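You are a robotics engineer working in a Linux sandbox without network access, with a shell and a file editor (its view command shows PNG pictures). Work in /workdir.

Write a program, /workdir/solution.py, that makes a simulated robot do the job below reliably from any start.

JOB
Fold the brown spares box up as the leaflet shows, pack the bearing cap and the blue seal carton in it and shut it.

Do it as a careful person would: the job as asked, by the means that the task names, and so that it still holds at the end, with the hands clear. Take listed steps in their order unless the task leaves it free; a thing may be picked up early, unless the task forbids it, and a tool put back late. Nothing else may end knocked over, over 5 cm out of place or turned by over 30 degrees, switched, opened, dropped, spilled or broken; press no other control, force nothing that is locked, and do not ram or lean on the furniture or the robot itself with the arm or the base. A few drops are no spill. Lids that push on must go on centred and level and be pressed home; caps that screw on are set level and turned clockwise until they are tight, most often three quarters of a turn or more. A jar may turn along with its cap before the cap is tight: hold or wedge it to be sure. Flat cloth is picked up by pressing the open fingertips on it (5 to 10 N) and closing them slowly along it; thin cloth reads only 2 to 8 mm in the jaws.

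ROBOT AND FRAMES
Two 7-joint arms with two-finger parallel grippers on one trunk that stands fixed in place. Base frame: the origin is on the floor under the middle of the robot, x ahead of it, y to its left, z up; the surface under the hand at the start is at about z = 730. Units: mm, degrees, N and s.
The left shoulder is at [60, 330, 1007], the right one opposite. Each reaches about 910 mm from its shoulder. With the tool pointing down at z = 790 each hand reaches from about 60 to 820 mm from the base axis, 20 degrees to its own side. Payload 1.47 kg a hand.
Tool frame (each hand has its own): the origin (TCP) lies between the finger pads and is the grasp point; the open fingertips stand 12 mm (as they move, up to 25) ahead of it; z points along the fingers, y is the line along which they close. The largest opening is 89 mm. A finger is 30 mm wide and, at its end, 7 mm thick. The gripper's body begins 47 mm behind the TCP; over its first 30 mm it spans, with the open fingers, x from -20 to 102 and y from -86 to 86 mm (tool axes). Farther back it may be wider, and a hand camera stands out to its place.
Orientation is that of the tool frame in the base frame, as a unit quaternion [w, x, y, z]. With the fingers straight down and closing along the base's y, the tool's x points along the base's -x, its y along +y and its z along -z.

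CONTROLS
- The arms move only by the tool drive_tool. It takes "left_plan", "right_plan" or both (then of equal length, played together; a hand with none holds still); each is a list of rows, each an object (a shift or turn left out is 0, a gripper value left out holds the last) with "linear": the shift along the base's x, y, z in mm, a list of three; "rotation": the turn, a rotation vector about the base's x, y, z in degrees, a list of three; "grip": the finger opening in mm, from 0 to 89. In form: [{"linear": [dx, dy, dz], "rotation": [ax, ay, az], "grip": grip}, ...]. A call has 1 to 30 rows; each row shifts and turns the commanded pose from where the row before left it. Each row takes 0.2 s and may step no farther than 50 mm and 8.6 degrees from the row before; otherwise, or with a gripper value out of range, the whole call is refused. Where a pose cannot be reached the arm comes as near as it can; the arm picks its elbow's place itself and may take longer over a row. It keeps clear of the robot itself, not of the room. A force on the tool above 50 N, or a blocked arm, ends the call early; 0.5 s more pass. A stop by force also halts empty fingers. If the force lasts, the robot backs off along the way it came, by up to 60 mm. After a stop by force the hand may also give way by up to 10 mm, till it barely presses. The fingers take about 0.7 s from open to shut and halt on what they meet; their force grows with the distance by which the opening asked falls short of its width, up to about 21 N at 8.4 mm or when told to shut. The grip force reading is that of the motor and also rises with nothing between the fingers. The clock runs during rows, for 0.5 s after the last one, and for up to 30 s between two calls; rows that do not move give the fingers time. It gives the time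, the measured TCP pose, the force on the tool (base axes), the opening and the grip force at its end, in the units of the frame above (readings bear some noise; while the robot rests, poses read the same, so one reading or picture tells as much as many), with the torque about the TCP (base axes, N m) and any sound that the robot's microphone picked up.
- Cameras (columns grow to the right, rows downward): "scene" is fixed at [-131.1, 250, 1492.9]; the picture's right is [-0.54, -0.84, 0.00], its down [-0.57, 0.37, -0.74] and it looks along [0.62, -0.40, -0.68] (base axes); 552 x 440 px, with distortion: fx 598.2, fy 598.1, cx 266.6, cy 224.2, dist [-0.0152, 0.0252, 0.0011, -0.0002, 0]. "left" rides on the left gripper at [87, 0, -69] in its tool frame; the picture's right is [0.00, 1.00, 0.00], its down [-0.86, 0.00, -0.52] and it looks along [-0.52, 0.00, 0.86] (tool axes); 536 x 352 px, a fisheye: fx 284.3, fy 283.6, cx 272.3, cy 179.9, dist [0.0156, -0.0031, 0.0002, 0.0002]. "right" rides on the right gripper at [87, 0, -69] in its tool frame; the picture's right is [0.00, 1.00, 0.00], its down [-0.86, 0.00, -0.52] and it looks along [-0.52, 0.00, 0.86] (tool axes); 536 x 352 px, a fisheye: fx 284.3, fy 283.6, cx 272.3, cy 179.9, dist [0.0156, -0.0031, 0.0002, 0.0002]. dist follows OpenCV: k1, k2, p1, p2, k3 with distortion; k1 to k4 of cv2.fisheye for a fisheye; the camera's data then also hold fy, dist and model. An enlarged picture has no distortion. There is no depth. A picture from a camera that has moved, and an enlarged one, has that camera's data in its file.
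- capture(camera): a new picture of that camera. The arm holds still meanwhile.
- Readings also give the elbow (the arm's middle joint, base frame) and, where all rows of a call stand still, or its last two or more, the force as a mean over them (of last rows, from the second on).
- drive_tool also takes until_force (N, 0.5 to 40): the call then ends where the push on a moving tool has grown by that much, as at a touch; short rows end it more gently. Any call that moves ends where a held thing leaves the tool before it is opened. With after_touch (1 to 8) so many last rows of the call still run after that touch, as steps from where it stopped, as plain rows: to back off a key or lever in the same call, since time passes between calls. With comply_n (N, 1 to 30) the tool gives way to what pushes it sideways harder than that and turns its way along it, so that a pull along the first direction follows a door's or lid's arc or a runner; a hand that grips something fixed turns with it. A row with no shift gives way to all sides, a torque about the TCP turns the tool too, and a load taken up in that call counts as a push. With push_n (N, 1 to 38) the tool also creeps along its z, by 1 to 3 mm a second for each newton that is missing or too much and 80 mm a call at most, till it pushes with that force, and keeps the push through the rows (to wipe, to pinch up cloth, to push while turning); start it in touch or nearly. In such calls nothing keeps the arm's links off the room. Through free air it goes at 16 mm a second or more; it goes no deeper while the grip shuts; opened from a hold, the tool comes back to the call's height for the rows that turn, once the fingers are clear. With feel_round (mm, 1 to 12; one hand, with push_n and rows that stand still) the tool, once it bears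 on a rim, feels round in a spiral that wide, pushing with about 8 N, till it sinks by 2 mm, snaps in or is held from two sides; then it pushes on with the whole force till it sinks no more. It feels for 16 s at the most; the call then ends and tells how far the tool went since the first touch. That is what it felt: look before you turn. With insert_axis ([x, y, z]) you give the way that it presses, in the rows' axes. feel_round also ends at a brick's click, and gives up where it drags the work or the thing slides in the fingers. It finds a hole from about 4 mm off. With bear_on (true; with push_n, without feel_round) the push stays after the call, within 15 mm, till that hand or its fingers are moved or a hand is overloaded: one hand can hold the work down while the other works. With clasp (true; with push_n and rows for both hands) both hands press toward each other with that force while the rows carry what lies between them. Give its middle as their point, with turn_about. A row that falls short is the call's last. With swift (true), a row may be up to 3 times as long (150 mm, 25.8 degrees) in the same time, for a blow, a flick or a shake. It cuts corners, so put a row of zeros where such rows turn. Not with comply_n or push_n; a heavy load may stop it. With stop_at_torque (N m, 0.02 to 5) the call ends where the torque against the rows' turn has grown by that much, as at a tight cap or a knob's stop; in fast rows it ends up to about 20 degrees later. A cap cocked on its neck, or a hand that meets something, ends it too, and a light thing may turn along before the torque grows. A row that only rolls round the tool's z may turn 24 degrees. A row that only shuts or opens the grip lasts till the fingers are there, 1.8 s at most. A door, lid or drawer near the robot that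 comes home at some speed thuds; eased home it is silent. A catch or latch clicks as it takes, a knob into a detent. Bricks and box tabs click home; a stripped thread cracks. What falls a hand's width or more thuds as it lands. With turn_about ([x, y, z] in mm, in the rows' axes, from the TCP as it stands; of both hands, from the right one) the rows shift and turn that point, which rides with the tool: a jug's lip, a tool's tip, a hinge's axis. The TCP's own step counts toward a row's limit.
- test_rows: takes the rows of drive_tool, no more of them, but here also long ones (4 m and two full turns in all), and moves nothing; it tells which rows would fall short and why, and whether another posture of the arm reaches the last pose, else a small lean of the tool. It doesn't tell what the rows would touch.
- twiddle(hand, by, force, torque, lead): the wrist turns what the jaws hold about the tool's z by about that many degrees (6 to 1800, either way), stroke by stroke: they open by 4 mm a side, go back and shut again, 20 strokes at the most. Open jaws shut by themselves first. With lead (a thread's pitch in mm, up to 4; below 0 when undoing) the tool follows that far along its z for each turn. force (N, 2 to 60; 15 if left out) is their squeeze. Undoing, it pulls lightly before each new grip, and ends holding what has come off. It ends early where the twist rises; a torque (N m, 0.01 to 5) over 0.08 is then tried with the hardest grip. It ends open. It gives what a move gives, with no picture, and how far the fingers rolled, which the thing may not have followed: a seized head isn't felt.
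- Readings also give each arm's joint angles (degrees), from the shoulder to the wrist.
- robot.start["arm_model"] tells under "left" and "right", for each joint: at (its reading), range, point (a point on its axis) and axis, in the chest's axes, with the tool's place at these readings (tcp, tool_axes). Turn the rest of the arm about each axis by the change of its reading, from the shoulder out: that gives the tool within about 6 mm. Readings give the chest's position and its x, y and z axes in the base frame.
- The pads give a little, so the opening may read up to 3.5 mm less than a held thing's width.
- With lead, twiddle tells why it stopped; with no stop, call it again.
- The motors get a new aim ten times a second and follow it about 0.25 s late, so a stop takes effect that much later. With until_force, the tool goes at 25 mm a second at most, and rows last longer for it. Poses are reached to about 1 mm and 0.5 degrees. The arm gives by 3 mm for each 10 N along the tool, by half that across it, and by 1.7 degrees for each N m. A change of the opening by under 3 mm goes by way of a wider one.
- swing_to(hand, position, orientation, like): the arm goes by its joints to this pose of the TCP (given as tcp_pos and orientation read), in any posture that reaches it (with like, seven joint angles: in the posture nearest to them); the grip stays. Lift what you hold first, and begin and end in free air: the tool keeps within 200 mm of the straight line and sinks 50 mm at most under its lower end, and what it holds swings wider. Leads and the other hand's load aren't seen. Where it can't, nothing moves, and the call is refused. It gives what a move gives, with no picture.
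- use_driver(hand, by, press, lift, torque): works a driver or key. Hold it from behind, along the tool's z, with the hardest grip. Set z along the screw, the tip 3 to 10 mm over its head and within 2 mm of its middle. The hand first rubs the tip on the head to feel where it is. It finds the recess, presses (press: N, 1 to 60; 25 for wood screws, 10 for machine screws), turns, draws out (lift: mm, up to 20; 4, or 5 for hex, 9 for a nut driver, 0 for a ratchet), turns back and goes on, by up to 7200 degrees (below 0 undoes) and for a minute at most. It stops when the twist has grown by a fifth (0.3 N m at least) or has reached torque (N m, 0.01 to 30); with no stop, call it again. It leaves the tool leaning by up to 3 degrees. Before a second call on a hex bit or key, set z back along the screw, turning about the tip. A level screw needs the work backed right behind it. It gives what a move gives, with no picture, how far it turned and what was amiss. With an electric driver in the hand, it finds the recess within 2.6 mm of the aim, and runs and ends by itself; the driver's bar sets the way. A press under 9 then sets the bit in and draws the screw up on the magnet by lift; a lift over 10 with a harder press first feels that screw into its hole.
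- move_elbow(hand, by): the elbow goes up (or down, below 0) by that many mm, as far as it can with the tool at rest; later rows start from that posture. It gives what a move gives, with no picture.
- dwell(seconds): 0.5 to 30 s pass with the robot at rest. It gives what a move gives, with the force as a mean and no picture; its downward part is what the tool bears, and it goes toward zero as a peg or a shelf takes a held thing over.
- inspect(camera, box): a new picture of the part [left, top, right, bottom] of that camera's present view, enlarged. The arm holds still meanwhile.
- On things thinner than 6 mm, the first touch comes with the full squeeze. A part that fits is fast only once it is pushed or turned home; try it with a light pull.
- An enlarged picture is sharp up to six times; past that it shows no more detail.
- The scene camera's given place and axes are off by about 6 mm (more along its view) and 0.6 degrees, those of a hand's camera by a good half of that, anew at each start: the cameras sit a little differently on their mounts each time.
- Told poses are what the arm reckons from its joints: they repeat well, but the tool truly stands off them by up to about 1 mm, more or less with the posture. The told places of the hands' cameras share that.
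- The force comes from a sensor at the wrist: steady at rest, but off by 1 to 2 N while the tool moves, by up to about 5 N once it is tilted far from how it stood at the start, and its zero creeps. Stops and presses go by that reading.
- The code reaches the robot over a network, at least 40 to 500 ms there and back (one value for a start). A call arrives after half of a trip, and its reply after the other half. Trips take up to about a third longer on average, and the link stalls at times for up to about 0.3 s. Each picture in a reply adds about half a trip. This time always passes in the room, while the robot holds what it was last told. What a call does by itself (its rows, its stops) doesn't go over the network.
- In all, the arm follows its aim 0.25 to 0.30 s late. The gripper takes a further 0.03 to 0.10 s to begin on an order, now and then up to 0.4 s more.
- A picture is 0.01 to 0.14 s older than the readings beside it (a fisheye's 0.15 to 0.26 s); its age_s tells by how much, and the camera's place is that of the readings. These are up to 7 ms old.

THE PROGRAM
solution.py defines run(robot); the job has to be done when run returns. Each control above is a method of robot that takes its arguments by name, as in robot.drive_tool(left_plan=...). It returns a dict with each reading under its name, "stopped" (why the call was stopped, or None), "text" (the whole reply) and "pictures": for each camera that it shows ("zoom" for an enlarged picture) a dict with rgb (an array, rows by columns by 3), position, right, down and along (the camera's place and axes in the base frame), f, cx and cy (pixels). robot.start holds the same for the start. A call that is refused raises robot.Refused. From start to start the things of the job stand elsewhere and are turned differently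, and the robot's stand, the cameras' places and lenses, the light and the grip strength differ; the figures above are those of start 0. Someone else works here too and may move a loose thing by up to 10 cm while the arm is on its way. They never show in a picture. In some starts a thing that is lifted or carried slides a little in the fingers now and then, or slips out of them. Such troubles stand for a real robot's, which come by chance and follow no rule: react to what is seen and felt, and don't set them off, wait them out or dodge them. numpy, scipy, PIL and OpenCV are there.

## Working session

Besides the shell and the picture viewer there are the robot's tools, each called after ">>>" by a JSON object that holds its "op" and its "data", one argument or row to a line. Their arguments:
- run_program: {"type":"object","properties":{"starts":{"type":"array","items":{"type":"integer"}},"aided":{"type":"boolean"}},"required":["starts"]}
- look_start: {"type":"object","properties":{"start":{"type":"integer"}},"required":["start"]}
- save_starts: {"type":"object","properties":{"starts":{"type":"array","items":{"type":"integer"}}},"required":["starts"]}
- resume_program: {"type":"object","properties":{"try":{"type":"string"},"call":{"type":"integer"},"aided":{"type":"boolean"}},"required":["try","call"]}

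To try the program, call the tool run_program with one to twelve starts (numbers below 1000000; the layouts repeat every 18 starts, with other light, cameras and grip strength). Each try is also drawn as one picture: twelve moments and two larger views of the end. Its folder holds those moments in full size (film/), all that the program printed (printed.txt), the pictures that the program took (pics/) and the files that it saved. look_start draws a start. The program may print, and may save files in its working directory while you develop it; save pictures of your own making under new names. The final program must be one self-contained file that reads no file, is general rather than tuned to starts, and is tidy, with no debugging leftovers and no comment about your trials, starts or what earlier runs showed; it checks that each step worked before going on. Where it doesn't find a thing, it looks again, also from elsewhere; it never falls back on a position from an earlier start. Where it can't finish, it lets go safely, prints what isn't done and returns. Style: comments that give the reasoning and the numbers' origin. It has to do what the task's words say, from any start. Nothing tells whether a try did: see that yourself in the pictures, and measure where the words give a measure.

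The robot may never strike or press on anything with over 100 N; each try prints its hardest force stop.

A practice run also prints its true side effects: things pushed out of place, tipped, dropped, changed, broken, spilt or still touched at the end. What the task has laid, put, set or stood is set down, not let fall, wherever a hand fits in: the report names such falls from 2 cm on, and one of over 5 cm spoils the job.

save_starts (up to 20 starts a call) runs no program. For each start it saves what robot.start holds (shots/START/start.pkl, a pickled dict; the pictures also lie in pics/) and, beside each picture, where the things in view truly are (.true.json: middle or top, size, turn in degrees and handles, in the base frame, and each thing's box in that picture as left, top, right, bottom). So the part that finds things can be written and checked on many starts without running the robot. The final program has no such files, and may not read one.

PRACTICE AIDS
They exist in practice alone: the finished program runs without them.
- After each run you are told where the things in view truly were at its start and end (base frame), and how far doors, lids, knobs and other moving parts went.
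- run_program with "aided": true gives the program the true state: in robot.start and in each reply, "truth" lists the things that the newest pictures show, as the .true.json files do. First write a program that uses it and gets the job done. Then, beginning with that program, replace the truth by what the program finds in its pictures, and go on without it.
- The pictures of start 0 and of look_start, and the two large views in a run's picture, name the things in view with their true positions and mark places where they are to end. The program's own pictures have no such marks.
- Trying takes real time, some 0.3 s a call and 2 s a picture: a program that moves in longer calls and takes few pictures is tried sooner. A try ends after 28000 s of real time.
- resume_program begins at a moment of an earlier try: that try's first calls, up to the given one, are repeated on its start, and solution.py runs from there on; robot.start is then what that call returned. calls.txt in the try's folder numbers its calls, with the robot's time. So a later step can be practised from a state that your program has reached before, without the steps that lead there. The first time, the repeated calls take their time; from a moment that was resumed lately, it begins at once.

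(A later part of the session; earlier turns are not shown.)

```bash
cd /workdir; sed -n 1,420p solution.py
```

```text
"""Fold a die-cut mailer box, pack a bearing cap and a seal carton in it and shut it.

The folds follow the leaflet: sides, ears, front wall with its inner wall, flap and wings, back
wall and lid.  For each one a hand presses the card onto the bench, the other hand's camera finds
the box by its creases, and that hand bends the panel far enough over that it springs back to about
upright.  Between folds the box is slid along the bench where the arms need reach or room.
"""
import re

import cv2
import numpy as np
from scipy import ndimage
from scipy.optimize import least_squares
from scipy.spatial.transform import Rotation

# ---------------------------------------------------------------------------------------------
# Dimensions (mm).  Box frame: origin on the bench under the middle of the base panel, +y toward
# the front wall (the robot's left), +x toward the far side.  The blank's figures are measured
# from rectified top views of it, the gripper's from pictures of the fingers.
# ---------------------------------------------------------------------------------------------
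BENCH_Z = 730.0
CARD = 3.0
PIVOT_Z = 1.5                   # creases turn about the middle of the card
SIDE_X, SIDE_EDGE = 101.5, 153.0
EAR_Y, EAR_END = 83.2, 142.0
WALL_Y = 86.6                   # front wall at +, back wall at -
ROLL_Y, INNER_Y, FRONT_EDGE = 137.8, 144.4, 194.8
LID_Y, FLAP_Y, FLAP_EDGE = -137.5, -300.6, -345.0
WING_X, WING_EDGE = 97.0, 141.5
RIM_Z = 54.0

SHOULDER = {'left': np.array([60., 330., 1007.]), 'right': np.array([60., -330., 1007.])}
CAMERA_AT = np.array([87., 0., -69.])       # in the tool frame
CAMERA_TILT = 31.2                          # between the camera's axis and the tool's
PAD_HALF = 15.0                             # half the width of a finger
WRIST_BACK, WRIST_OFFSET = 247.0, 76.0      # TCP to the wrist's level, and that level to its centre
ELBOW_OUT = 35.0                            # more than the hand ever leans outward in a stroke


def tip_z(opening):
    """How far the fingertips stand ahead of the TCP at this opening."""
    return float(np.interp(opening, [0, 15, 30, 45, 60, 75, 89], [25, 25.4, 25, 23.7, 21.3, 17.5, 12]))


class Trouble(Exception):
    """A step has not worked."""


# ---------------------------------------------------------------------------------------------
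# Geometry
# ---------------------------------------------------------------------------------------------
def cosd(a):
    return np.cos(np.radians(a))


def sind(a):
    return np.sin(np.radians(a))


def wrap(a):
    return (a + 180) % 360 - 180


def turn(vector):
    """Rotation matrix of a rotation vector in degrees."""
    return Rotation.from_rotvec(np.radians(vector)).as_matrix()


def turn_vector(matrix):
    return np.degrees(Rotation.from_matrix(matrix).as_rotvec())


def about_z(angle):
    return turn([0, 0, angle])


def tool(camera, lean=0, toward=0):
    """Fingers down, the camera on the side of azimuth `camera`, the wrist leaning `toward`."""
    return turn([-lean * sind(toward), lean * cosd(toward), 0]) @ about_z(camera) @ np.diag([1., -1., -1.])


def arc(y, z, radius, angle):
    """Point on a circle about a crease that runs along x."""
    return y + radius * cosd(angle), z + radius * sind(angle)


class Frame:
    """A frame that lies on the bench."""

    def __init__(self, x, y, yaw):
        self.x, self.y, self.yaw = float(x), float(y), float(yaw)
        self.origin = np.array([x, y, BENCH_Z], float)
        self.axes = about_z(yaw)

    def __iter__(self):
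        return iter((self.x, self.y, self.yaw))

    def point(self, p):
        return self.origin + np.asarray(p, float) @ self.axes.T

    def local(self, p):
        return (np.asarray(p, float) - self.origin) @ self.axes

    def child(self, x, y, yaw=0):
        return Frame(*self.point([x, y, 0])[:2], self.yaw + yaw)

    def pose(self, p, rotation, spot, grip=None):
        """Waypoint that puts `spot` (tool frame) at p, with p and rotation given in this frame."""
        r = self.axes @ rotation
        return self.point(p) - r @ np.asarray(spot, float), r, grip


WORLD = Frame(0, 0, 0)


# ---------------------------------------------------------------------------------------------
# Seeing
# ---------------------------------------------------------------------------------------------
class View:
    """A picture of a hand's camera.  `mount` corrects the told camera: shift (mm), turn (deg).

    Colours are log ratios to that of the bench and the card, which fill most of every picture and
    are much alike.  That takes out the camera's brightness and colour cast."""

    def __init__(self, picture, mount=np.zeros(6)):
        self.picture, self.mount = picture, mount
        log = np.log(picture['rgb'].astype(np.float32) + 4)
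        warm = log[..., 0] - log[..., 2] > 0.25
        bright = log[..., 1] > np.percentile(log[..., 1], 75) - 0.5
        self.log = log - np.median(log[warm & bright], 0)

    def camera(self, mount=None):
        mount = self.mount if mount is None else mount
        axes = np.array([self.picture[k] for k in ('right', 'down', 'along')], float).T
        return np.array(self.picture['position']) + axes @ mount[:3], axes @ turn(mount[3:])

    def pixels(self, points, mount=None):
        position, axes = self.camera(mount)
        d = (points - position) @ axes
        radius = np.maximum(np.hypot(d[..., 0], d[..., 1]), 1e-9)
        angle = np.arctan2(radius, d[..., 2])
        scale = angle * np.polyval([*self.picture['dist'][::-1], 1], angle ** 2) / radius
        return np.stack([self.picture['f'] * scale * d[..., 0] + self.picture['cx'],
                         self.picture['fy'] * scale * d[..., 1] + self.picture['cy']], -1)

    def sample(self, points):
        """Log colours at these points of the room; NaN outside the picture."""
        uv = self.pixels(points).astype(np.float32).reshape(points.shape[0], -1, 2)
        out = cv2.remap(self.log, uv[..., 0], uv[..., 1], cv2.INTER_LINEAR,
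                        borderMode=cv2.BORDER_CONSTANT, borderValue=(np.nan,) * 3)
        return out.reshape(points.shape)


def grid(frame, xs, ys, z):
    x, y = np.meshgrid(xs, ys, indexing='ij')
    return frame.point(np.stack([x, y, np.full(x.shape, float(z))], -1))


def brown(log):
    """Card or bench.  Shaded card is up to 1.25 darker, the fingers 1.6 or more; grey is 0.45 less warm."""
    with np.errstate(invalid='ignore'):
        return (log[..., 0] - log[..., 2] > -0.2) & (log[..., 1] > -1.42)


# A crease is a dark line about 5 mm wide; the two of the rolled wall merge to one of 12 mm.
# Each entry: the part whose folding hides it, its two ends and its width.
CREASES = [('back', (-38, -WALL_Y), (38, -WALL_Y), 5), ('back', (-95, LID_Y), (95, LID_Y), 5),
           ('flap', (-90, FLAP_Y), (90, FLAP_Y), 5),
           ('front', (-34, WALL_Y), (34, WALL_Y), 5),
           ('front', (-98, (ROLL_Y + INNER_Y) / 2), (98, (ROLL_Y + INNER_Y) / 2), 12)]
for _s in (1, -1):
    CREASES += [(('side', _s), (_s * SIDE_X, -78), (_s * SIDE_X, 78), 5),
                (('side', _s), (_s * 110, EAR_Y), (_s * 150, EAR_Y), 5),
                (('side', _s), (_s * 110, -EAR_Y), (_s * 150, -EAR_Y), 5),
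                (('ears', 1), (_s * 81, WALL_Y), (_s * 99, WALL_Y), 5),
                (('ears', -1), (_s * 42, -WALL_Y), (_s * 99, -WALL_Y), 5),
                (('wing', _s), (_s * WING_X, -294), (_s * WING_X, -146), 5)]


# A standing panel is darker than what lies flat, and its foot stays put however far it leans.
# Each entry: the part whose folding raises it, the foot's two ends and the panel's thickness.
FEET = [('front', (-95, 83.4), (95, 83.4), 9.6), ('flap', (-88, FLAP_Y), (88, FLAP_Y), CARD)]
for _s in (1, -1):
    FEET += [(('side', _s), (_s * SIDE_X, -72), (_s * SIDE_X, 72), CARD),
             (('wing', _s), (_s * WING_X, -275), (_s * WING_X, -155), CARD),
             ('front', (_s * 66, -EAR_Y), (_s * 96, -EAR_Y), CARD)]


def box_lines(folded):
    """The lines on the bench by which the box is found at this stage: (end, end, width, is a foot)."""
    lines = ([(a, b, width, False) for part, a, b, width in CREASES if part not in folded]
             + [(a, b, width, True) for part, a, b, width in FEET if part in folded])
    return [line for line in lines if 'back' not in folded or line[0][1] > -WALL_Y]


def search_box(views, lines, middle, half, yaws):
    """Coarse pose of the box within `half` of a place: the best match of its lines in top views."""
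    step, best = 2.0, (-np.inf, None)
    line = np.arange(-half - 360, half + 360, step)
    tops = []
    for view in views:
        log = view.sample(grid(WORLD, middle.x + line, middle.y + line, CARD))
        known = ndimage.binary_erosion(brown(log), iterations=3)
        tops.append((np.nan_to_num(log.mean(-1)), known.astype(np.float32), view.camera()[0]))
    for yaw in yaws:
        frame = Frame(middle.x, middle.y, yaw)
        warp = cv2.getRotationMatrix2D((len(line) / 2,) * 2, -yaw, 1)
        maps, count = np.zeros((2, 2, len(line), len(line)), np.float32), 0     # crease or foot, and its axis
        for grey, known, camera in tops:
            grey, known = (cv2.warpAffine(a, warp, a.shape) for a in (grey, known))
            count = count + known
            for axis in (0, 1):
                smooth = cv2.blur(cv2.GaussianBlur(grey, (0, 0), 1.0), (5, 1) if axis == 0 else (1, 5))
                before, after = np.roll(smooth, 4, axis), np.roll(smooth, -4, axis)
                away = np.expand_dims(np.sign(line - frame.local(camera)[axis]), 1 - axis)
                crease = (before + after) / 2 - smooth - np.abs(before - after) / 4
                foot = away * (np.roll(smooth, 1, axis) - np.roll(smooth, -1, axis)) / 3
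                maps[:, axis] += known * np.clip([crease, foot], -0.06, 0.06)       # a crease is about that deep
        maps /= np.maximum(count, 1)
        score = 0
        for a, b, _, foot in lines:
            n, axis = int(np.hypot(b[0] - a[0], b[1] - a[1]) / step), int(a[0] != b[0])
            total = cv2.boxFilter(maps[int(foot), axis], -1, (n, 1) if axis == 0 else (1, n), normalize=False)
            score = score + np.roll(total, [-int(round((p + q) / 2 / step)) for p, q in zip(a, b)], (0, 1))
        score[np.hypot(*np.meshgrid(line, line)) > half] = -np.inf
        i, j = np.unravel_index(np.argmax(score), score.shape)
        if score[i, j] > best[0]:
            best = (score[i, j], frame.child(line[i], line[j]))
    return best


class Sighting:
    """Short pieces of the box's lines, with how strongly a view shows each at offsets across it."""

    STEP = 0.5

    def __init__(self, view, frame, lines, reach):
        self.view, self.frame = view, frame
        self.offsets = np.arange(-reach - 14, reach + 14.1, self.STEP)
        middles, normals, responses = [], [], []
        for a, b, width, foot in lines:
            a, b = np.array([*a, CARD]), np.array([*b, CARD])
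            length = np.linalg.norm(b - a)
            along = (b - a) / length
            normal = np.array([-along[1], along[0], 0])
            normal *= np.copysign(1, (a - frame.local(view.camera()[0])) @ normal)      # away from the camera
            a -= foot * width / 2 * normal
            count = max(1, round(length / 26))
            for t in (np.arange(count) + 0.5) * length / count:
                run = np.linspace(-0.5, 0.5, 20) * length / count
                patch = a + (t + run)[:, None, None] * along + self.offsets[:, None] * normal
                middles.append(a + t * along)
                normals.append(normal)
                responses.append(self._response(view.sample(frame.point(patch)), width, foot))
        self.middles, self.normals, self.responses = np.array(middles), np.array(normals), np.array(responses)

    def _response(self, log, width, foot):
        """Depth of a dark line of this width, or for a foot the step to dark, which is 3 times as strong."""
        grey = np.nan_to_num(log.mean(-1)).mean(0)
        gap = round((1.5 if foot else width / 2 + 3.5) / self.STEP)
        smooth = ndimage.gaussian_filter1d(grey, (0.7 if foot else width / 4) / self.STEP)
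        before, after = np.roll(smooth, gap), np.roll(smooth, -gap)
        step = before - after
        if foot:                                    # less the slope of the soft shadow in front of it
            strength = (step - np.maximum(np.roll(step, 4 * gap), 0)) / 3
        else:
            strength = (before + after) / 2 - smooth - np.abs(step) / 4
        clear = ndimage.minimum_filter1d(brown(log).mean(0) > 0.6, 2 * gap + 5, mode='constant')
        return np.where(clear, strength, 0)

    def across(self, dx, dy, dyaw):
        """Each piece's offset if the box stood moved by this much."""
        dx, dy, a = (np.asarray(v, float)[..., None] for v in (dx, dy, np.radians(dyaw)))
        x, y = self.middles[:, 0], self.middles[:, 1]
        return (dx - a * y) * self.normals[:, 0] + (dy + a * x) * self.normals[:, 1]

    def best_shift(self, reach):
        """The pose within reach that puts most pieces on a line; single strong lines count little."""
        line = np.arange(-reach, reach + 0.1, 1.0)
        dx, dy, dyaw = np.meshgrid(line, line, np.linspace(-1, 1, 21) * reach / 4, indexing='ij')
        index = np.rint((self.across(dx, dy, dyaw) - self.offsets[0]) / self.STEP).astype(int)
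        index = np.clip(index, 0, len(self.offsets) - 1)
        score = np.tanh(np.maximum(self.responses, 0) / 0.08)[np.arange(len(self.middles)), index].sum(-1)
        best = np.unravel_index(np.argmax(score), score.shape)
        return self.frame.child(dx[best], dy[best], dyaw[best])

    def marks(self):
        """For the pieces seen within 3 mm of their place: the ray (camera axes), the piece and its normal."""
        near = np.abs(self.offsets) <= 3
        peaks = np.argmax(self.responses[:, near], 1)
        seen = (self.responses[:, near].max(1) > 0.03) & (peaks > 0) & (peaks < near.sum() - 1)
        points = self.frame.point(self.middles + self.offsets[near][peaks][:, None] * self.normals)
        position, axes = self.view.camera()
        return ((points - position) @ axes)[seen], self.middles[seen], self.normals[seen]


def mark_errors(view, marks, frame, mount=None):
    """How far across its line each mark's ray meets the box (mm)."""
    rays, middles, normals = marks
    position, axes = view.camera(mount)
    rays = rays @ axes.T
    hits = position + rays * ((BENCH_Z + middles[:, 2] - position[2]) / rays[:, 2])[:, None]
    return ((frame.local(hits) - middles) * normals).sum(1)


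def fit_box(view, guess, lines, reach=14):
    """The box's pose near `guess`, and the number of pieces that agree with it in x and in y."""
    frame = Sighting(view, guess, lines, reach).best_shift(reach)
    for _ in range(2):
        marks = Sighting(view, frame, lines, 3).marks()
        start = np.array(list(frame))
        # The weak pull toward the start only settles directions in which no line was seen.
        errors = lambda p: np.r_[mark_errors(view, marks, Frame(*p)), 0.05 * (p - start)]
        frame = Frame(*least_squares(errors, start, loss='cauchy', f_scale=0.8).x)
    agree = np.abs(mark_errors(view, marks, frame)) < 1.5
    return frame, np.abs(marks[2][agree, :2]).sum(0)


def calibrate(views, guess, lines):
    """Fit the flat blank and the mounts of both cameras together.  views: {hand: [View, ...]}."""
    marks = [(k, view, Sighting(view, fit_box(view, guess, lines)[0], lines, 3).marks())
             for k, hand in enumerate(views) for view in views[hand]]
    spread = np.tile([2.5, 2.5, 2.5, 0.35, 0.35, 0.35], len(views))     # the stated mounting errors

    def errors(p):
        return np.concatenate([mark_errors(view, m, Frame(*p[:3]), p[3 + 6 * k:9 + 6 * k])
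                               for k, view, m in marks] + [p[3:] / spread])

    p = least_squares(errors, np.r_[list(guess), np.zeros(len(spread))], loss='soft_l1').x
    return Frame(*p[:3]), {hand: p[3 + 6 * k:9 + 6 * k] for k, hand in enumerate(views)}


def lid_is_shut(view, box):
    """Seen from the front, a tucked flap leaves a black slot inside the front wall.  A flush lid is
    bright right behind that slot; a raised one shows its shaded flap there."""
    ys = np.arange(55., 90.)
    light = np.nanmedian(view.sample(grid(box, np.r_[-80:-40:2, 40:80:2], ys, RIM_Z))[..., 1], 0)
    slot = 13 + np.argmin(light[13:])
    return light[slot] < -1 and light[slot - 8] > -0.45


def tints(log):
    """Redness, yellowness and brightness."""
    d = cv2.GaussianBlur(log, (3, 3), 0)
    return d[..., 0] - d[..., 1], d[..., 1] - d[..., 2], d[..., 1]


class Bench:
    """The bench's front edge, and how far each place on it is from anything that stands there."""

    STEP = 3.0
    XS, YS = np.arange(100, 950, STEP), np.arange(-800, 560, STEP)

    def __init__(self, views, items):
        bare = np.zeros((len(self.XS), len(self.YS)), bool)
        for view in views:
            red, yellow, light = tints(view.sample(grid(WORLD, self.XS, self.YS, 0)))
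            with np.errstate(invalid='ignore'):
                bare |= (np.abs(red) < 0.1) & (np.abs(yellow) < 0.13) & (light > -0.5)
        labels, _ = ndimage.label(ndimage.binary_opening(bare, iterations=2))
        bare = labels == np.argmax(np.bincount(labels[labels > 0]))
        # The blank may overhang and the fingers hide stretches, hence a fit that ignores outliers.
        seen = bare.any(0)
        first, ys = self.XS[bare.argmax(0)[seen]] - self.STEP / 2, self.YS[seen]
        self.edge = least_squares(lambda p: p[0] + p[1] * ys - first, [np.median(first), 0],
                                  loss='cauchy', f_scale=3).x
        points = grid(WORLD, self.XS, self.YS, 0)
        taken = ~bare & (self.support(points) > 12)
        for item in items:                          # these may be moved, so they are kept apart
            taken &= np.linalg.norm(points - item.origin, axis=-1) > 52
        self.distance = ndimage.distance_transform_edt(~ndimage.binary_opening(taken)) * self.STEP

    def support(self, points):
        """How far points lie behind the front edge."""
        return points[..., 0] - self.edge[0] - self.edge[1] * points[..., 1]

    def room(self, points):
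        i = np.clip(np.rint((points[..., 0] - self.XS[0]) / self.STEP), 0, len(self.XS) - 1).astype(int)
        j = np.clip(np.rint((points[..., 1] - self.YS[0]) / self.STEP), 0, len(self.YS) - 1).astype(int)
        return self.distance[i, j]


# Length, width and height of the two items as they may lie: a carton that slips can land on its edge.
ITEMS = {'bearing cap': [(80, 24, 24)], 'seal carton': [(45, 45, 22), (45, 22, 45)]}


class Item(Frame):
    """Where an item lies, x along its length."""

    def __init__(self, x, y, yaw, size):
        super().__init__(x, y, yaw)
        self.size = size
        self.length, self.width, _ = size

    def corners(self, half_length, half_width, azimuth=0):
        signs = np.array([[x, y, 0] for x in (-1, 1) for y in (-1, 1)])
        return self.child(0, 0, azimuth).point(signs * [half_length, half_width, 0])


def item_blobs(view, name, size, near):
    """Blobs of the item's colour that lie on bare bench or card, each with how ill it fits its shape."""
    length, width, height = size
    step, xs, ys = 1.2, np.arange(150, 900, 1.2), np.arange(-750, 520, 1.2)
    if near is not None:
        step, xs, ys = 0.7, near.x + np.arange(-160, 160, 0.7), near.y + np.arange(-160, 160, 0.7)
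    # Halfway up, the sides that show beyond the top leave the outline's middle where it is.
    log = view.sample(grid(WORLD, xs, ys, height / 2))
    red, yellow, light = tints(log)
    with np.errstate(invalid='ignore'):
        bare = (np.abs(red + yellow) < 0.25) & (light > -1.2)
        if name == 'seal carton':                   # blue is 1.15 less warm than card, grey 0.5
            coloured = (red + yellow < -0.8) & (light > -1.3)
        else:
            coloured = (np.abs(red + yellow + 0.5) < 0.25) & (light > -0.9)
    brush = np.ones((round(4 / step),) * 2)
    mask = ndimage.binary_closing(coloured, brush, iterations=2)
    mask = ndimage.binary_opening(ndimage.binary_fill_holes(mask), brush, iterations=2)
    for contour in cv2.findContours(mask.astype(np.uint8), cv2.RETR_EXTERNAL, cv2.CHAIN_APPROX_NONE)[0]:
        (j, i), (a, b), angle = cv2.minAreaRect(contour)
        fill = cv2.contourArea(contour) / max(a * b, 1)     # on its side, the cap's arch fills only 0.6
```

```bash
cd /workdir; sed -n 420,860p solution.py
```

```text
        fill = cv2.contourArea(contour) / max(a * b, 1)     # on its side, the cap's arch fills only 0.6
        misfit = max(abs(max(a, b) * step - length - 3) / 16, abs(min(a, b) * step - width - 4) / 14,
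                     (1 - fill) / 0.5)              # blur and visible sides add 3 to 4 mm
        if misfit < 1:
            ring, body = np.zeros((2, *mask.shape), np.uint8)
            cv2.fillPoly(body, [contour], 1)
            around = cv2.boxPoints(((j, i), (a + 16 / step, b + 16 / step), angle))
            cv2.polylines(ring, [around.astype(np.int32)], True, 1)
            blob = Item(xs[0] + i * step, ys[0] + j * step, 90 - angle if a > b else -angle, size)
            x, y, z = blob.local(view.camera()[0])
            slant = np.hypot(x, y) / z              # seen flatter than 45 degrees, tall things mimic the items
            solid = coloured[body > 0].mean() > 0.65        # unlike a blue ring on the gauge caddy
            if solid and bare[ring > 0].mean() > 0.6 and slant < 1:
                yield misfit + slant / 2, blob


def find_item(views, name, near=None):
    """The blob that fits the item best, or None."""
    blobs = [blob for view in views for size in ITEMS[name] for blob in item_blobs(view, name, size, near)]
    return min(blobs, key=lambda blob: blob[0])[1] if blobs else None


# ---------------------------------------------------------------------------------------------
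# Where the box should stand for a step
# ---------------------------------------------------------------------------------------------
SCOOP_OPENING = 75.0            # at this opening a pad's lower corner is the finger's lowest point
SCOOP_LEAN = 20.0               # the pad leans back by this much so that the edge rides on it
EAR_CAMERA = 65.0               # the camera's azimuth at the ears: off the holder and off the wrist's stop
HOLD_LEAN = 24.0                # a holding hand leans out of the working hand's way


class Panel:
    """A flat panel to be scooped up.  Its own frame lies on its crease, -x toward its free edge."""

    def __init__(self, hand, crease, outward, length, along, camera, room):
        self.hand, self.crease, self.yaw, self.length = hand, crease, outward - 180, length
        self.along = along      # where along the edge it is taken
        self.camera = camera    # the hand's camera is on the +y (1) or -y (-1) side of that frame
        self.room = room        # what the hand needs beyond the edge

    def frame(self, box):
        return box.child(*self.crease, self.yaw)

    def rotation(self, roll, lean, yaw=0):
        """Jaws across the edge: rolled along it, leaning back from it and turned about the vertical."""
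        return about_z(yaw * self.camera) @ turn([0, -lean, 0]) @ tool(90 * self.camera, roll, -90 * self.camera)

    def corner(self, x, opening=SCOOP_OPENING):
        """A lower corner of the outer finger's pad, in the tool frame."""
        return np.array([x, -self.camera * opening / 2, tip_z(opening) - 0.5])


# The working hand's camera always points away from the holding hand.
PANELS = {'front': Panel('left', (0, INNER_Y), 90, FRONT_EDGE - INNER_Y, 0, 1, 30),
          'flap': Panel('right', (0, FLAP_Y), -90, FLAP_Y - FLAP_EDGE, 0, -1, 30)}
for _s in (1, -1):
    PANELS['side', _s] = Panel('right', (_s * SIDE_X, 0), 90 - 90 * _s, SIDE_EDGE - SIDE_X, 45 * _s, _s, 45)
    PANELS['wing', _s] = Panel('right', (_s * WING_X, -228), 90 - 90 * _s, WING_EDGE - WING_X, 12 * _s, _s, 45)

# Hand, place, lean's azimuth and force of the fingertips that hold the card down.  At a friction
# of 0.5, 28 N holds against a scoop's 8 N; raising the lid pulls with 3 N at most.
HOLDS = {'base front': ('left', (0, 55), 110, 28), 'base back': ('right', (0, -35), -90, 28),
         'lid': ('left', (0, -163), 95, 28), 'base middle': ('left', (0, 30), 95, 18)}
TIPS = np.array([0, 0, 25.])
HEEL = np.array([PAD_HALF, 0, 24.5])            # the corner of the shut tips that a leaning hand presses with

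# Hand, place and camera's azimuth for pinching a standing wall to slide the box: either side, or
# the front wall, above any item beside it, once the raised lid is in the right hand's way.
HANDLES = {1: ('right', (103, -20, 20), -90), -1: ('right', (-103, -20, 20), -90), 0: ('left', (0, 83.4, 34), 0)}

# Where each item is set down: clear of where the wings and the flap go in, with room for a finger
# between the two.  They lie askew, in line with the left arm, which leaves its wrist unturned.
PLACES = {'bearing cap': (-40, -12), 'seal carton': (36, 10)}
PLACE_AZIMUTH = -45.0


def holding_tool(name):
    hand, _, toward, _ = HOLDS[name]
    return tool(90 if hand == 'left' else -90, HOLD_LEAN, toward)


def outline(folded):
    """Points round the card that still lies flat, and round the tray."""
    rings = [[(-105, 90), (105, 90), (105, -138), (99, -303), (-99, -303), (-105, -138), (-105, 90)]]
    if 'front' not in folded:
        rings.append([(-104, 90), (-100, 198), (100, 198), (104, 90)])
    if 'flap' not in folded:
        rings.append([(-93, -303), (-81, -345), (81, -345), (93, -303)])
    for s in (1, -1):
        wide = 112 if ('side', s) in folded else SIDE_EDGE
        rings.append([(s * wide, EAR_Y), (s * wide, -EAR_Y)])
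        for end in (1, -1):
            if ('ears', end) not in folded:         # on a standing side an ear splays out
                rings.append([(s * wide, end * EAR_Y), (s * max(wide, 128), end * 138), (s * 104, end * EAR_END)])
        if ('wing', s) not in folded:
            rings.append([(s * 99, -144), (s * 141, -185), (s * 141, -277), (s * 99, -294)])
    return np.concatenate([np.linspace(a, b, 1 + int(np.hypot(a[0] - b[0], a[1] - b[1]) / 20), endpoint=False)
                           for ring in rings for a, b in zip(ring, ring[1:])])


class Needs:
    """What a step asks of the box's place, all in the box frame."""

    def __init__(self):
        self.poses = []         # (hand, TCP, rotation) that must be in reach
        self.supported = [(x, y) for x in (-95, 95) for y in (-80, 80)]     # points over the bench
        self.free = []          # (x, y, radius) that must be clear

    def reach(self, hand, p, rotation, spot=TIPS, frame=WORLD):
        tcp, rotation, _ = frame.pose(p, rotation, spot)
        self.poses.append((hand, tcp - WORLD.origin, rotation))

    def hold(self, name):
        hand, place, _, _ = HOLDS[name]
        for z in (CARD, 110):
            self.reach(hand, [*place, z], holding_tool(name), HEEL)

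    def scoop(self, name):
        panel = PANELS[name]
        frame, edge, y = panel.frame(WORLD), -panel.length, panel.along
        for x, z, roll, lean, yaw in ((edge - 8, 0, 5, 3, 4), (edge - 8, 110, 5, 3, 4),
                                      (edge + 12, 15, -13, SCOOP_LEAN, -4), (-22, 38, 0, SCOOP_LEAN, 0),
                                      (42, 15, 0, 0, 0)):
            self.reach(panel.hand, [x, y, z], panel.rotation(roll, lean, yaw), panel.corner(0), frame)
        self.supported += [frame.point([edge - 8, y + d, 0])[:2] for d in (-PAD_HALF, PAD_HALF)]
        self.free += [(*frame.point([edge, y + d, 0])[:2], panel.room) for d in (-PAD_HALF, PAD_HALF)]


def split(step):
    """A step's kind and sign: far (1) or near (-1) for sides and wings, front (1) or back for ears."""
    return step if isinstance(step, tuple) else (step, 0)


def hold_for(step):
    if step in (('ears', 1), 'front'):
        return 'base back'
    return {'flap': 'lid', 'wing': 'lid', 'back': 'base middle'}.get(split(step)[0], 'base front')


def needs_of(step):
    needs = Needs()
    kind, s = split(step)
    if kind != 'handle':
        needs.hold(hold_for(step))
    if kind == 'handle':
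        hand, (x, y, low), camera = HANDLES[s]
        for z in (low, 110):
            needs.reach(hand, (x, y, z), tool(camera))
    elif kind == 'side':
        needs.scoop(step)
    elif kind == 'ears':
        for x in (1, -1):
            for p in ((148 * x, 90 * s, 14), (148 * x, 90 * s, 100), (90 * x, 135 * s, 14), (70 * x, 50 * s, 14)):
                needs.reach('left' if s > 0 else 'right', p, tool(EAR_CAMERA * s))
            needs.free += [(148 * x, 90 * s, 28), (120 * x, 135 * s, 24)]
    elif kind == 'front':
        needs.scoop(step)
        needs.reach('left', (0, 45, 50), tool(0, -5, 90))
    elif kind in ('flap', 'wing'):
        needs.scoop(step)
        needs.supported += [(x, y) for x in (-80, 80) for y in (-145, -285)]
    else:                                           # raising the lid, packing and shutting
        needs.reach('right', (0, -300, 14), tool(0))
        needs.reach('right', (0, -345, 8), tool(0, 35, -90))
        needs.reach('right', (0, 25, 52), tool(0, 10, -90))
        needs.reach('right', (0, -90, 190), tool(0, 10, -90))
        needs.supported.append((0, -345))
        needs.free.append((0, -350, 30))
        # Room for a finger between the tray and an item beside it.
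        needs.free += [(x, 96, 24) for x in range(-111, 112, 37)]
        needs.free += [(x, y, 24) for x in (-111, 111) for y in range(-80, 81, 32)]
        for place in PLACES.values():
            needs.reach('left', (*place, 90), tool(PLACE_AZIMUTH, -6, PLACE_AZIMUTH))
        needs.reach('left', (0, 74, 110), tool(90, 20, 90))
    return needs


def wrist_distance(hand, tcp, fingers):
    """From the shoulder to the wrist's centre, which lies beside the tool's axis, toward the shoulder."""
    d = tcp - WRIST_BACK * fingers - SHOULDER[hand]
    along = (d * fingers).sum(-1)
    across = np.sqrt(np.maximum((d * d).sum(-1) - along ** 2, 0))
    return np.hypot(across - WRIST_OFFSET, along)


def wrist_roll(hand, tcp, rotation):
    """The camera's azimuth counted from straight away from the shoulder: the last joint's angle."""
    d = tcp - WRIST_BACK * rotation[..., 2] - SHOULDER[hand]
    return wrap(np.degrees(np.arctan2(rotation[..., 1, 0], rotation[..., 0, 0]) - np.arctan2(d[..., 1], d[..., 0])))


def reach_margin(hand, tcp, rotation):
    """mm to spare: the elbow works between 135 and 649 mm, the last joint up to 175 degrees.  Near
    the body the outward elbow uses up 30 of those."""
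    distance = wrist_distance(hand, tcp, rotation[..., 2])
    roll = np.interp(distance, [230, 330], [135, 163]) - np.abs(wrist_roll(hand, tcp, rotation))
    return np.minimum(np.minimum(632 - distance, distance - 160), 2 * roll)


class Planner:
    """Rates poses of the box (rows of x, y, yaw) by the mm they leave to spare."""

    def __init__(self, bench, items):
        self.bench, self.items = bench, items

    @staticmethod
    def _placed(poses, p):
        c, s = cosd(poses[:, 2]), sind(poses[:, 2])
        return np.stack([poses[:, 0] + c * p[0] - s * p[1], poses[:, 1] + s * p[0] + c * p[1],
                         np.full(len(poses), BENCH_Z + (p[2] if len(p) > 2 else 0))], -1)

    def room(self, points, beside_items=0, but=None):
        """How far these points are from anything but the box."""
        room = self.bench.room(points)
        for name, item in self.items.items():
            if name != but:
                over = np.maximum(np.abs(item.local(points)[:, :2]) - [item.length / 2, item.width / 2], 0)
                room = np.minimum(room, np.hypot(*over.T) + beside_items)
        return room

    def _gaps(self, poses, folded):
        return np.array([self.room(self._placed(poses, p)) for p in outline(folded)])

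    def margin(self, poses, needs):
        turns = Rotation.from_euler('z', poses[:, 2:], degrees=True).as_matrix()
        margins = [reach_margin(hand, self._placed(poses, p), turns @ r) for hand, p, r in needs.poses]
        margins += [self.bench.support(self._placed(poses, p)) - 3 for p in needs.supported]
        # The items are lower than the finger's linkage, so only the finger itself needs room there.
        margins += [self.room(self._placed(poses, (x, y)), max(0, r - 24)) - r for x, y, r in needs.free]
        return np.min(margins, 0)

    def suits(self, box, step):
        return self.margin(np.array([list(box)]), needs_of(step))[0]

    def better_place(self, box, folded, steps, handle):
        """A pose that suits the first of the steps and as many after it as can be, and to which the
        box can slide straight without touching anything, held by this handle."""
        here = np.array(list(box))
        poses = np.stack(np.meshgrid(here[0] + np.arange(-160, 161, 8), here[1] + np.arange(-160, 321, 10),
                                     np.arange(-30, 31, 3), indexing='ij'), -1).reshape(-1, 3)
        spare = np.minimum(self.margin(poses, needs_of(('handle', handle))), self.margin(poses, needs_of(steps[0])))
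        poses, spare = poses[spare > -25], spare[spare > -25]
        # No point of the outline may come nearer to anything than 8 mm, or than it already is.
        least = np.minimum(self._gaps(here[None], folded) - 2, 8)
        for t in np.linspace(1, 1 / 16, 16):        # steps shorter than an item is wide
            clear = (self._gaps(here + t * (poses - here), folded) >= least).all(0)
            poses, spare = poses[clear], spare[clear]
        if not len(poses):
            return None
        for step in steps[1:]:
            also = np.minimum(spare, self.margin(poses, needs_of(step)))
            good = also >= 6                        # the card creeps a few mm with each fold
            if not good.any():
                break
            poses, spare = poses[good], also[good]
        way = np.hypot(*(poses - here)[:, :2].T) + 2 * np.abs(poses[:, 2] - here[2])
        return Frame(*poses[np.argmax(np.minimum(spare, 24) - 0.03 * way)])     # beyond 24 mm, the shortest way


# ---------------------------------------------------------------------------------------------
# Moving
# ---------------------------------------------------------------------------------------------
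class Hand:
    """One arm.  Rows are steps from the commanded pose, so that pose is kept here as `aim`."""

    def __init__(self, robot, name, readings):
        self.robot, self.name = robot, name
        self.readings = readings                    # the newest reply; both hands share it
        self.sign = 1 if name == 'left' else -1
        self.model = readings['arm_model'][name]
        self.mount = np.zeros(6)
        self.aim = self.pose()
        self.carrying = self.bearing = False
        self.clicks = 0

    def call(self, control, **arguments):
        reply = getattr(self.robot, control)(**arguments)
        self.readings.update(reply)
        self.clicks += str(reply.get('heard')).count('click')
        return reply

    def pose(self):
        w, x, y, z = self.readings[self.name + '_orientation']
        return np.array(self.readings[self.name + '_tcp_pos'], float), Rotation.from_quat([x, y, z, w]).as_matrix()

    def force(self):
        return np.array(self.readings[self.name + '_force'], float)

    def opening(self):
        return self.readings[self.name + '_gripper_width']

    def at(self, frame, spot=TIPS):
        """Where a spot of the tool is, in that frame."""
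        tcp, rotation = self.pose()
        return frame.local(tcp + rotation @ spot)

    def move(self, waypoints, step=40, spin=8, **options):
        """Drive through waypoints (TCP, rotation, grip).  True if `until_force` ended the way."""
        goals, rows, (p, r) = [], [], self.aim
        for tcp, rotation, grip in waypoints:
            shift, twist = tcp - p, turn_vector(rotation @ r.T)
            n = max(1, int(np.ceil(max(np.linalg.norm(shift) / step, np.linalg.norm(twist) / spin))))
            row = {'linear': (shift / n).tolist(), 'rotation': (twist / n).tolist()}
            rows += [row if grip is None else {**row, 'grip': float(grip)}] * n
            goals += [(p + shift * k / n, turn(twist * k / n) @ r, grip) for k in range(1, n + 1)]
            p, r = tcp, rotation
        for first in range(0, len(rows), 30):
            why = self.call('drive_tool', **{self.name + '_plan': rows[first:first + 30]}, **options)['stopped']
            if why:
                self.aim = self.pose()
                if 'as was asked' in why:
                    return True
                if 'left the tool' not in why:
                    raise Trouble(f'the {self.name} arm was {why}')
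                if self.carrying:
                    raise Trouble('an item slipped out of the fingers')
                # Card that slides off between the pads also counts as a loss: go on from that row.
                row = re.search(r'row (\d+)', why)
                return self.move(goals[first + (int(row[1]) - 1 if row else 0):], step, spin, **options)
        self.aim = p, r
        return False

    def shift(self, vector, grip=None, **options):
        return self.move([(self.aim[0] + vector, self.aim[1], grip)], **options)

    def touch(self, vector, force):
        """Feel along the vector; rows of 2 mm keep the overshoot under 1 mm."""
        return self.shift(vector, step=2, until_force=force)

    def grip(self, opening):
        self.shift(np.zeros(3), opening)
        return self.opening()

    def wait(self, seconds):
        """Gives the mean force over that time."""
        self.call('dwell', seconds=seconds)
        return self.force()

    def links(self, joints):
        """Elbow, TCP and the tool's rotation at these joint angles, by the arm model."""
        model, p, r, points = self.model, SHOULDER[self.name] * [0, 0, 1], np.eye(3), []
        for axis, point, angle in zip(np.array(model['axis']), np.array(model['point']), joints - model['at']):
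            points.append(p + r @ point)
            r = r @ turn(axis * angle)
            p = points[-1] - r @ point
        return points[3], p + r @ model['tcp'], r @ np.array(model['tool_axes']).T

    def posture(self, tcp, rotation):
        """Joint angles for a pose, the elbow swung outward.  Under an upright elbow the wrist flips
        when the hand leans back near the body, and it then stands in the other arm's way."""
        wrist = tcp - WRIST_BACK * rotation[:, 2] - SHOULDER[self.name]
        azimuth = np.degrees(np.arctan2(wrist[1], wrist[0]))
        outward = self.sign * np.array([-sind(azimuth), cosd(azimuth), 0])
        up = self.sign * np.cross(wrist / np.linalg.norm(wrist), outward)

        def errors(joints):
            elbow, p, r = self.links(joints)
            elbow = elbow - SHOULDER[self.name]
            swivel = np.degrees(np.arctan2(elbow @ outward, elbow @ up))
            return np.r_[p - tcp, 4 * turn_vector(r @ rotation.T), 0.2 * (swivel - ELBOW_OUT)]

        low, high = (np.array(self.model['range']) + [10, -10]).T
        low[1] = 5                  # below 0 lies the same posture with the first joint half a turn on, near its stop
        guess = [-self.sign * azimuth - 60, 35, 60, 110, -35, 60, self.sign * wrist_roll(self.name, tcp, rotation)]
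        return least_squares(errors, np.clip(guess, low + 1, high - 1), bounds=(low, high)).x

    def in_posture(self):
        return np.abs(self.posture(*self.pose()) - self.readings[self.name + '_joint angles']).max() < 35

    def within_reach(self, tcp, rotation):
        """That pose, or the nearest that the arm reaches with ease."""
        roll = wrist_roll(self.name, tcp, rotation)
        rotation = about_z(np.clip(roll, -145, 145) - roll) @ rotation
        away = (tcp - SHOULDER[self.name]) * [1, 1, 0]
        places = [tcp + d * away / np.linalg.norm(away) for d in sorted(range(-300, 301, 10), key=abs)]
        return next((p for p in places if reach_margin(self.name, p, rotation) > 5), tcp), rotation

    def swing(self, waypoint):
        """Go to a pose in free air by the joints, into that posture."""
        tcp, rotation = self.within_reach(*waypoint[:2])
        x, y, z, w = Rotation.from_matrix(rotation).as_quat().tolist()
        try:
            why = self.call('swing_to', hand=self.name, position=tcp.tolist(), orientation=[w, x, y, z],
                            like=self.posture(tcp, rotation).tolist())['stopped']
        except self.robot.Refused:
            return self.hover(waypoint)
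        self.aim = self.pose()
        if why:
            raise Trouble(f'the {self.name} arm was {why}')
        if waypoint[2] is not None and abs(self.opening() - waypoint[2]) > 3:
            self.grip(waypoint[2])

    def hover(self, waypoint):
        """Go to a pose in free air on a straight line."""
        (tcp, rotation), grip = self.within_reach(*waypoint[:2]), waypoint[2]
        # Turning in two halves keeps the last joint away from its stop, which lies behind the wrist.
        here, facing = self.aim
        swing = wrist_roll(self.name, tcp, rotation) - wrist_roll(self.name, here, facing)
        half = [((here + tcp) / 2, about_z(swing / 2) @ facing, grip)] if abs(swing) > 120 else []
        self.move(half + [(tcp, rotation, grip)])

    def bear_down(self, force):
        """Touch down and go on pressing.  The arm flexes sideways under the load and would shove
        the card, so that push is driven out at the tips' stiffness of 1.5 N/mm."""
        free, slide = self.force(), np.zeros(3)
        if not self.touch([0, 0, -14], 3):
            raise Trouble('there is nothing under the holding hand')
        self.bearing = True
        for _ in range(4):
            rows = [{'linear': slide.tolist()}] + [{'linear': [0, 0, 0]}] * 5
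            self.call('drive_tool', **{self.name + '_plan': rows}, push_n=force, insert_axis=[0, 0, -1], bear_on=True)
            load = self.force() - free
            if abs(load[2] - force) < 3 and np.hypot(*load[:2]) < 2:
                break
            slide = load * [1, 1, 0] / 1.5
        if load[2] < force / 2:
            raise Trouble('the holding hand does not press')

    def rise(self, height):
        """Straight up until the tips are this high.  After a push the commanded pose lies up to
        30 mm below the measured one, so it is taken anew once the hand is free."""
        if self.bearing:
            pressing, self.aim, self.bearing = self.at(WORLD)[2], self.pose(), False
            for lift in (22, 14, 14):
                self.shift([0, 0, lift], step=7)
                self.aim = self.pose()
                if self.at(WORLD)[2] > pressing + 4:
                    break
        missing = height - self.at(WORLD)[2]
        if missing > 2:
            self.shift([0, 0, missing])

    def look(self):
        self.wait(0.5)                              # a fisheye picture is up to 0.26 s old
        return View(self.call('capture', camera=self.name)['pictures'][self.name], self.mount)


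# ---------------------------------------------------------------------------------------------
# The job
# ---------------------------------------------------------------------------------------------
def looking_down(frame, x, y, height, grip, lean=CAMERA_TILT):
```

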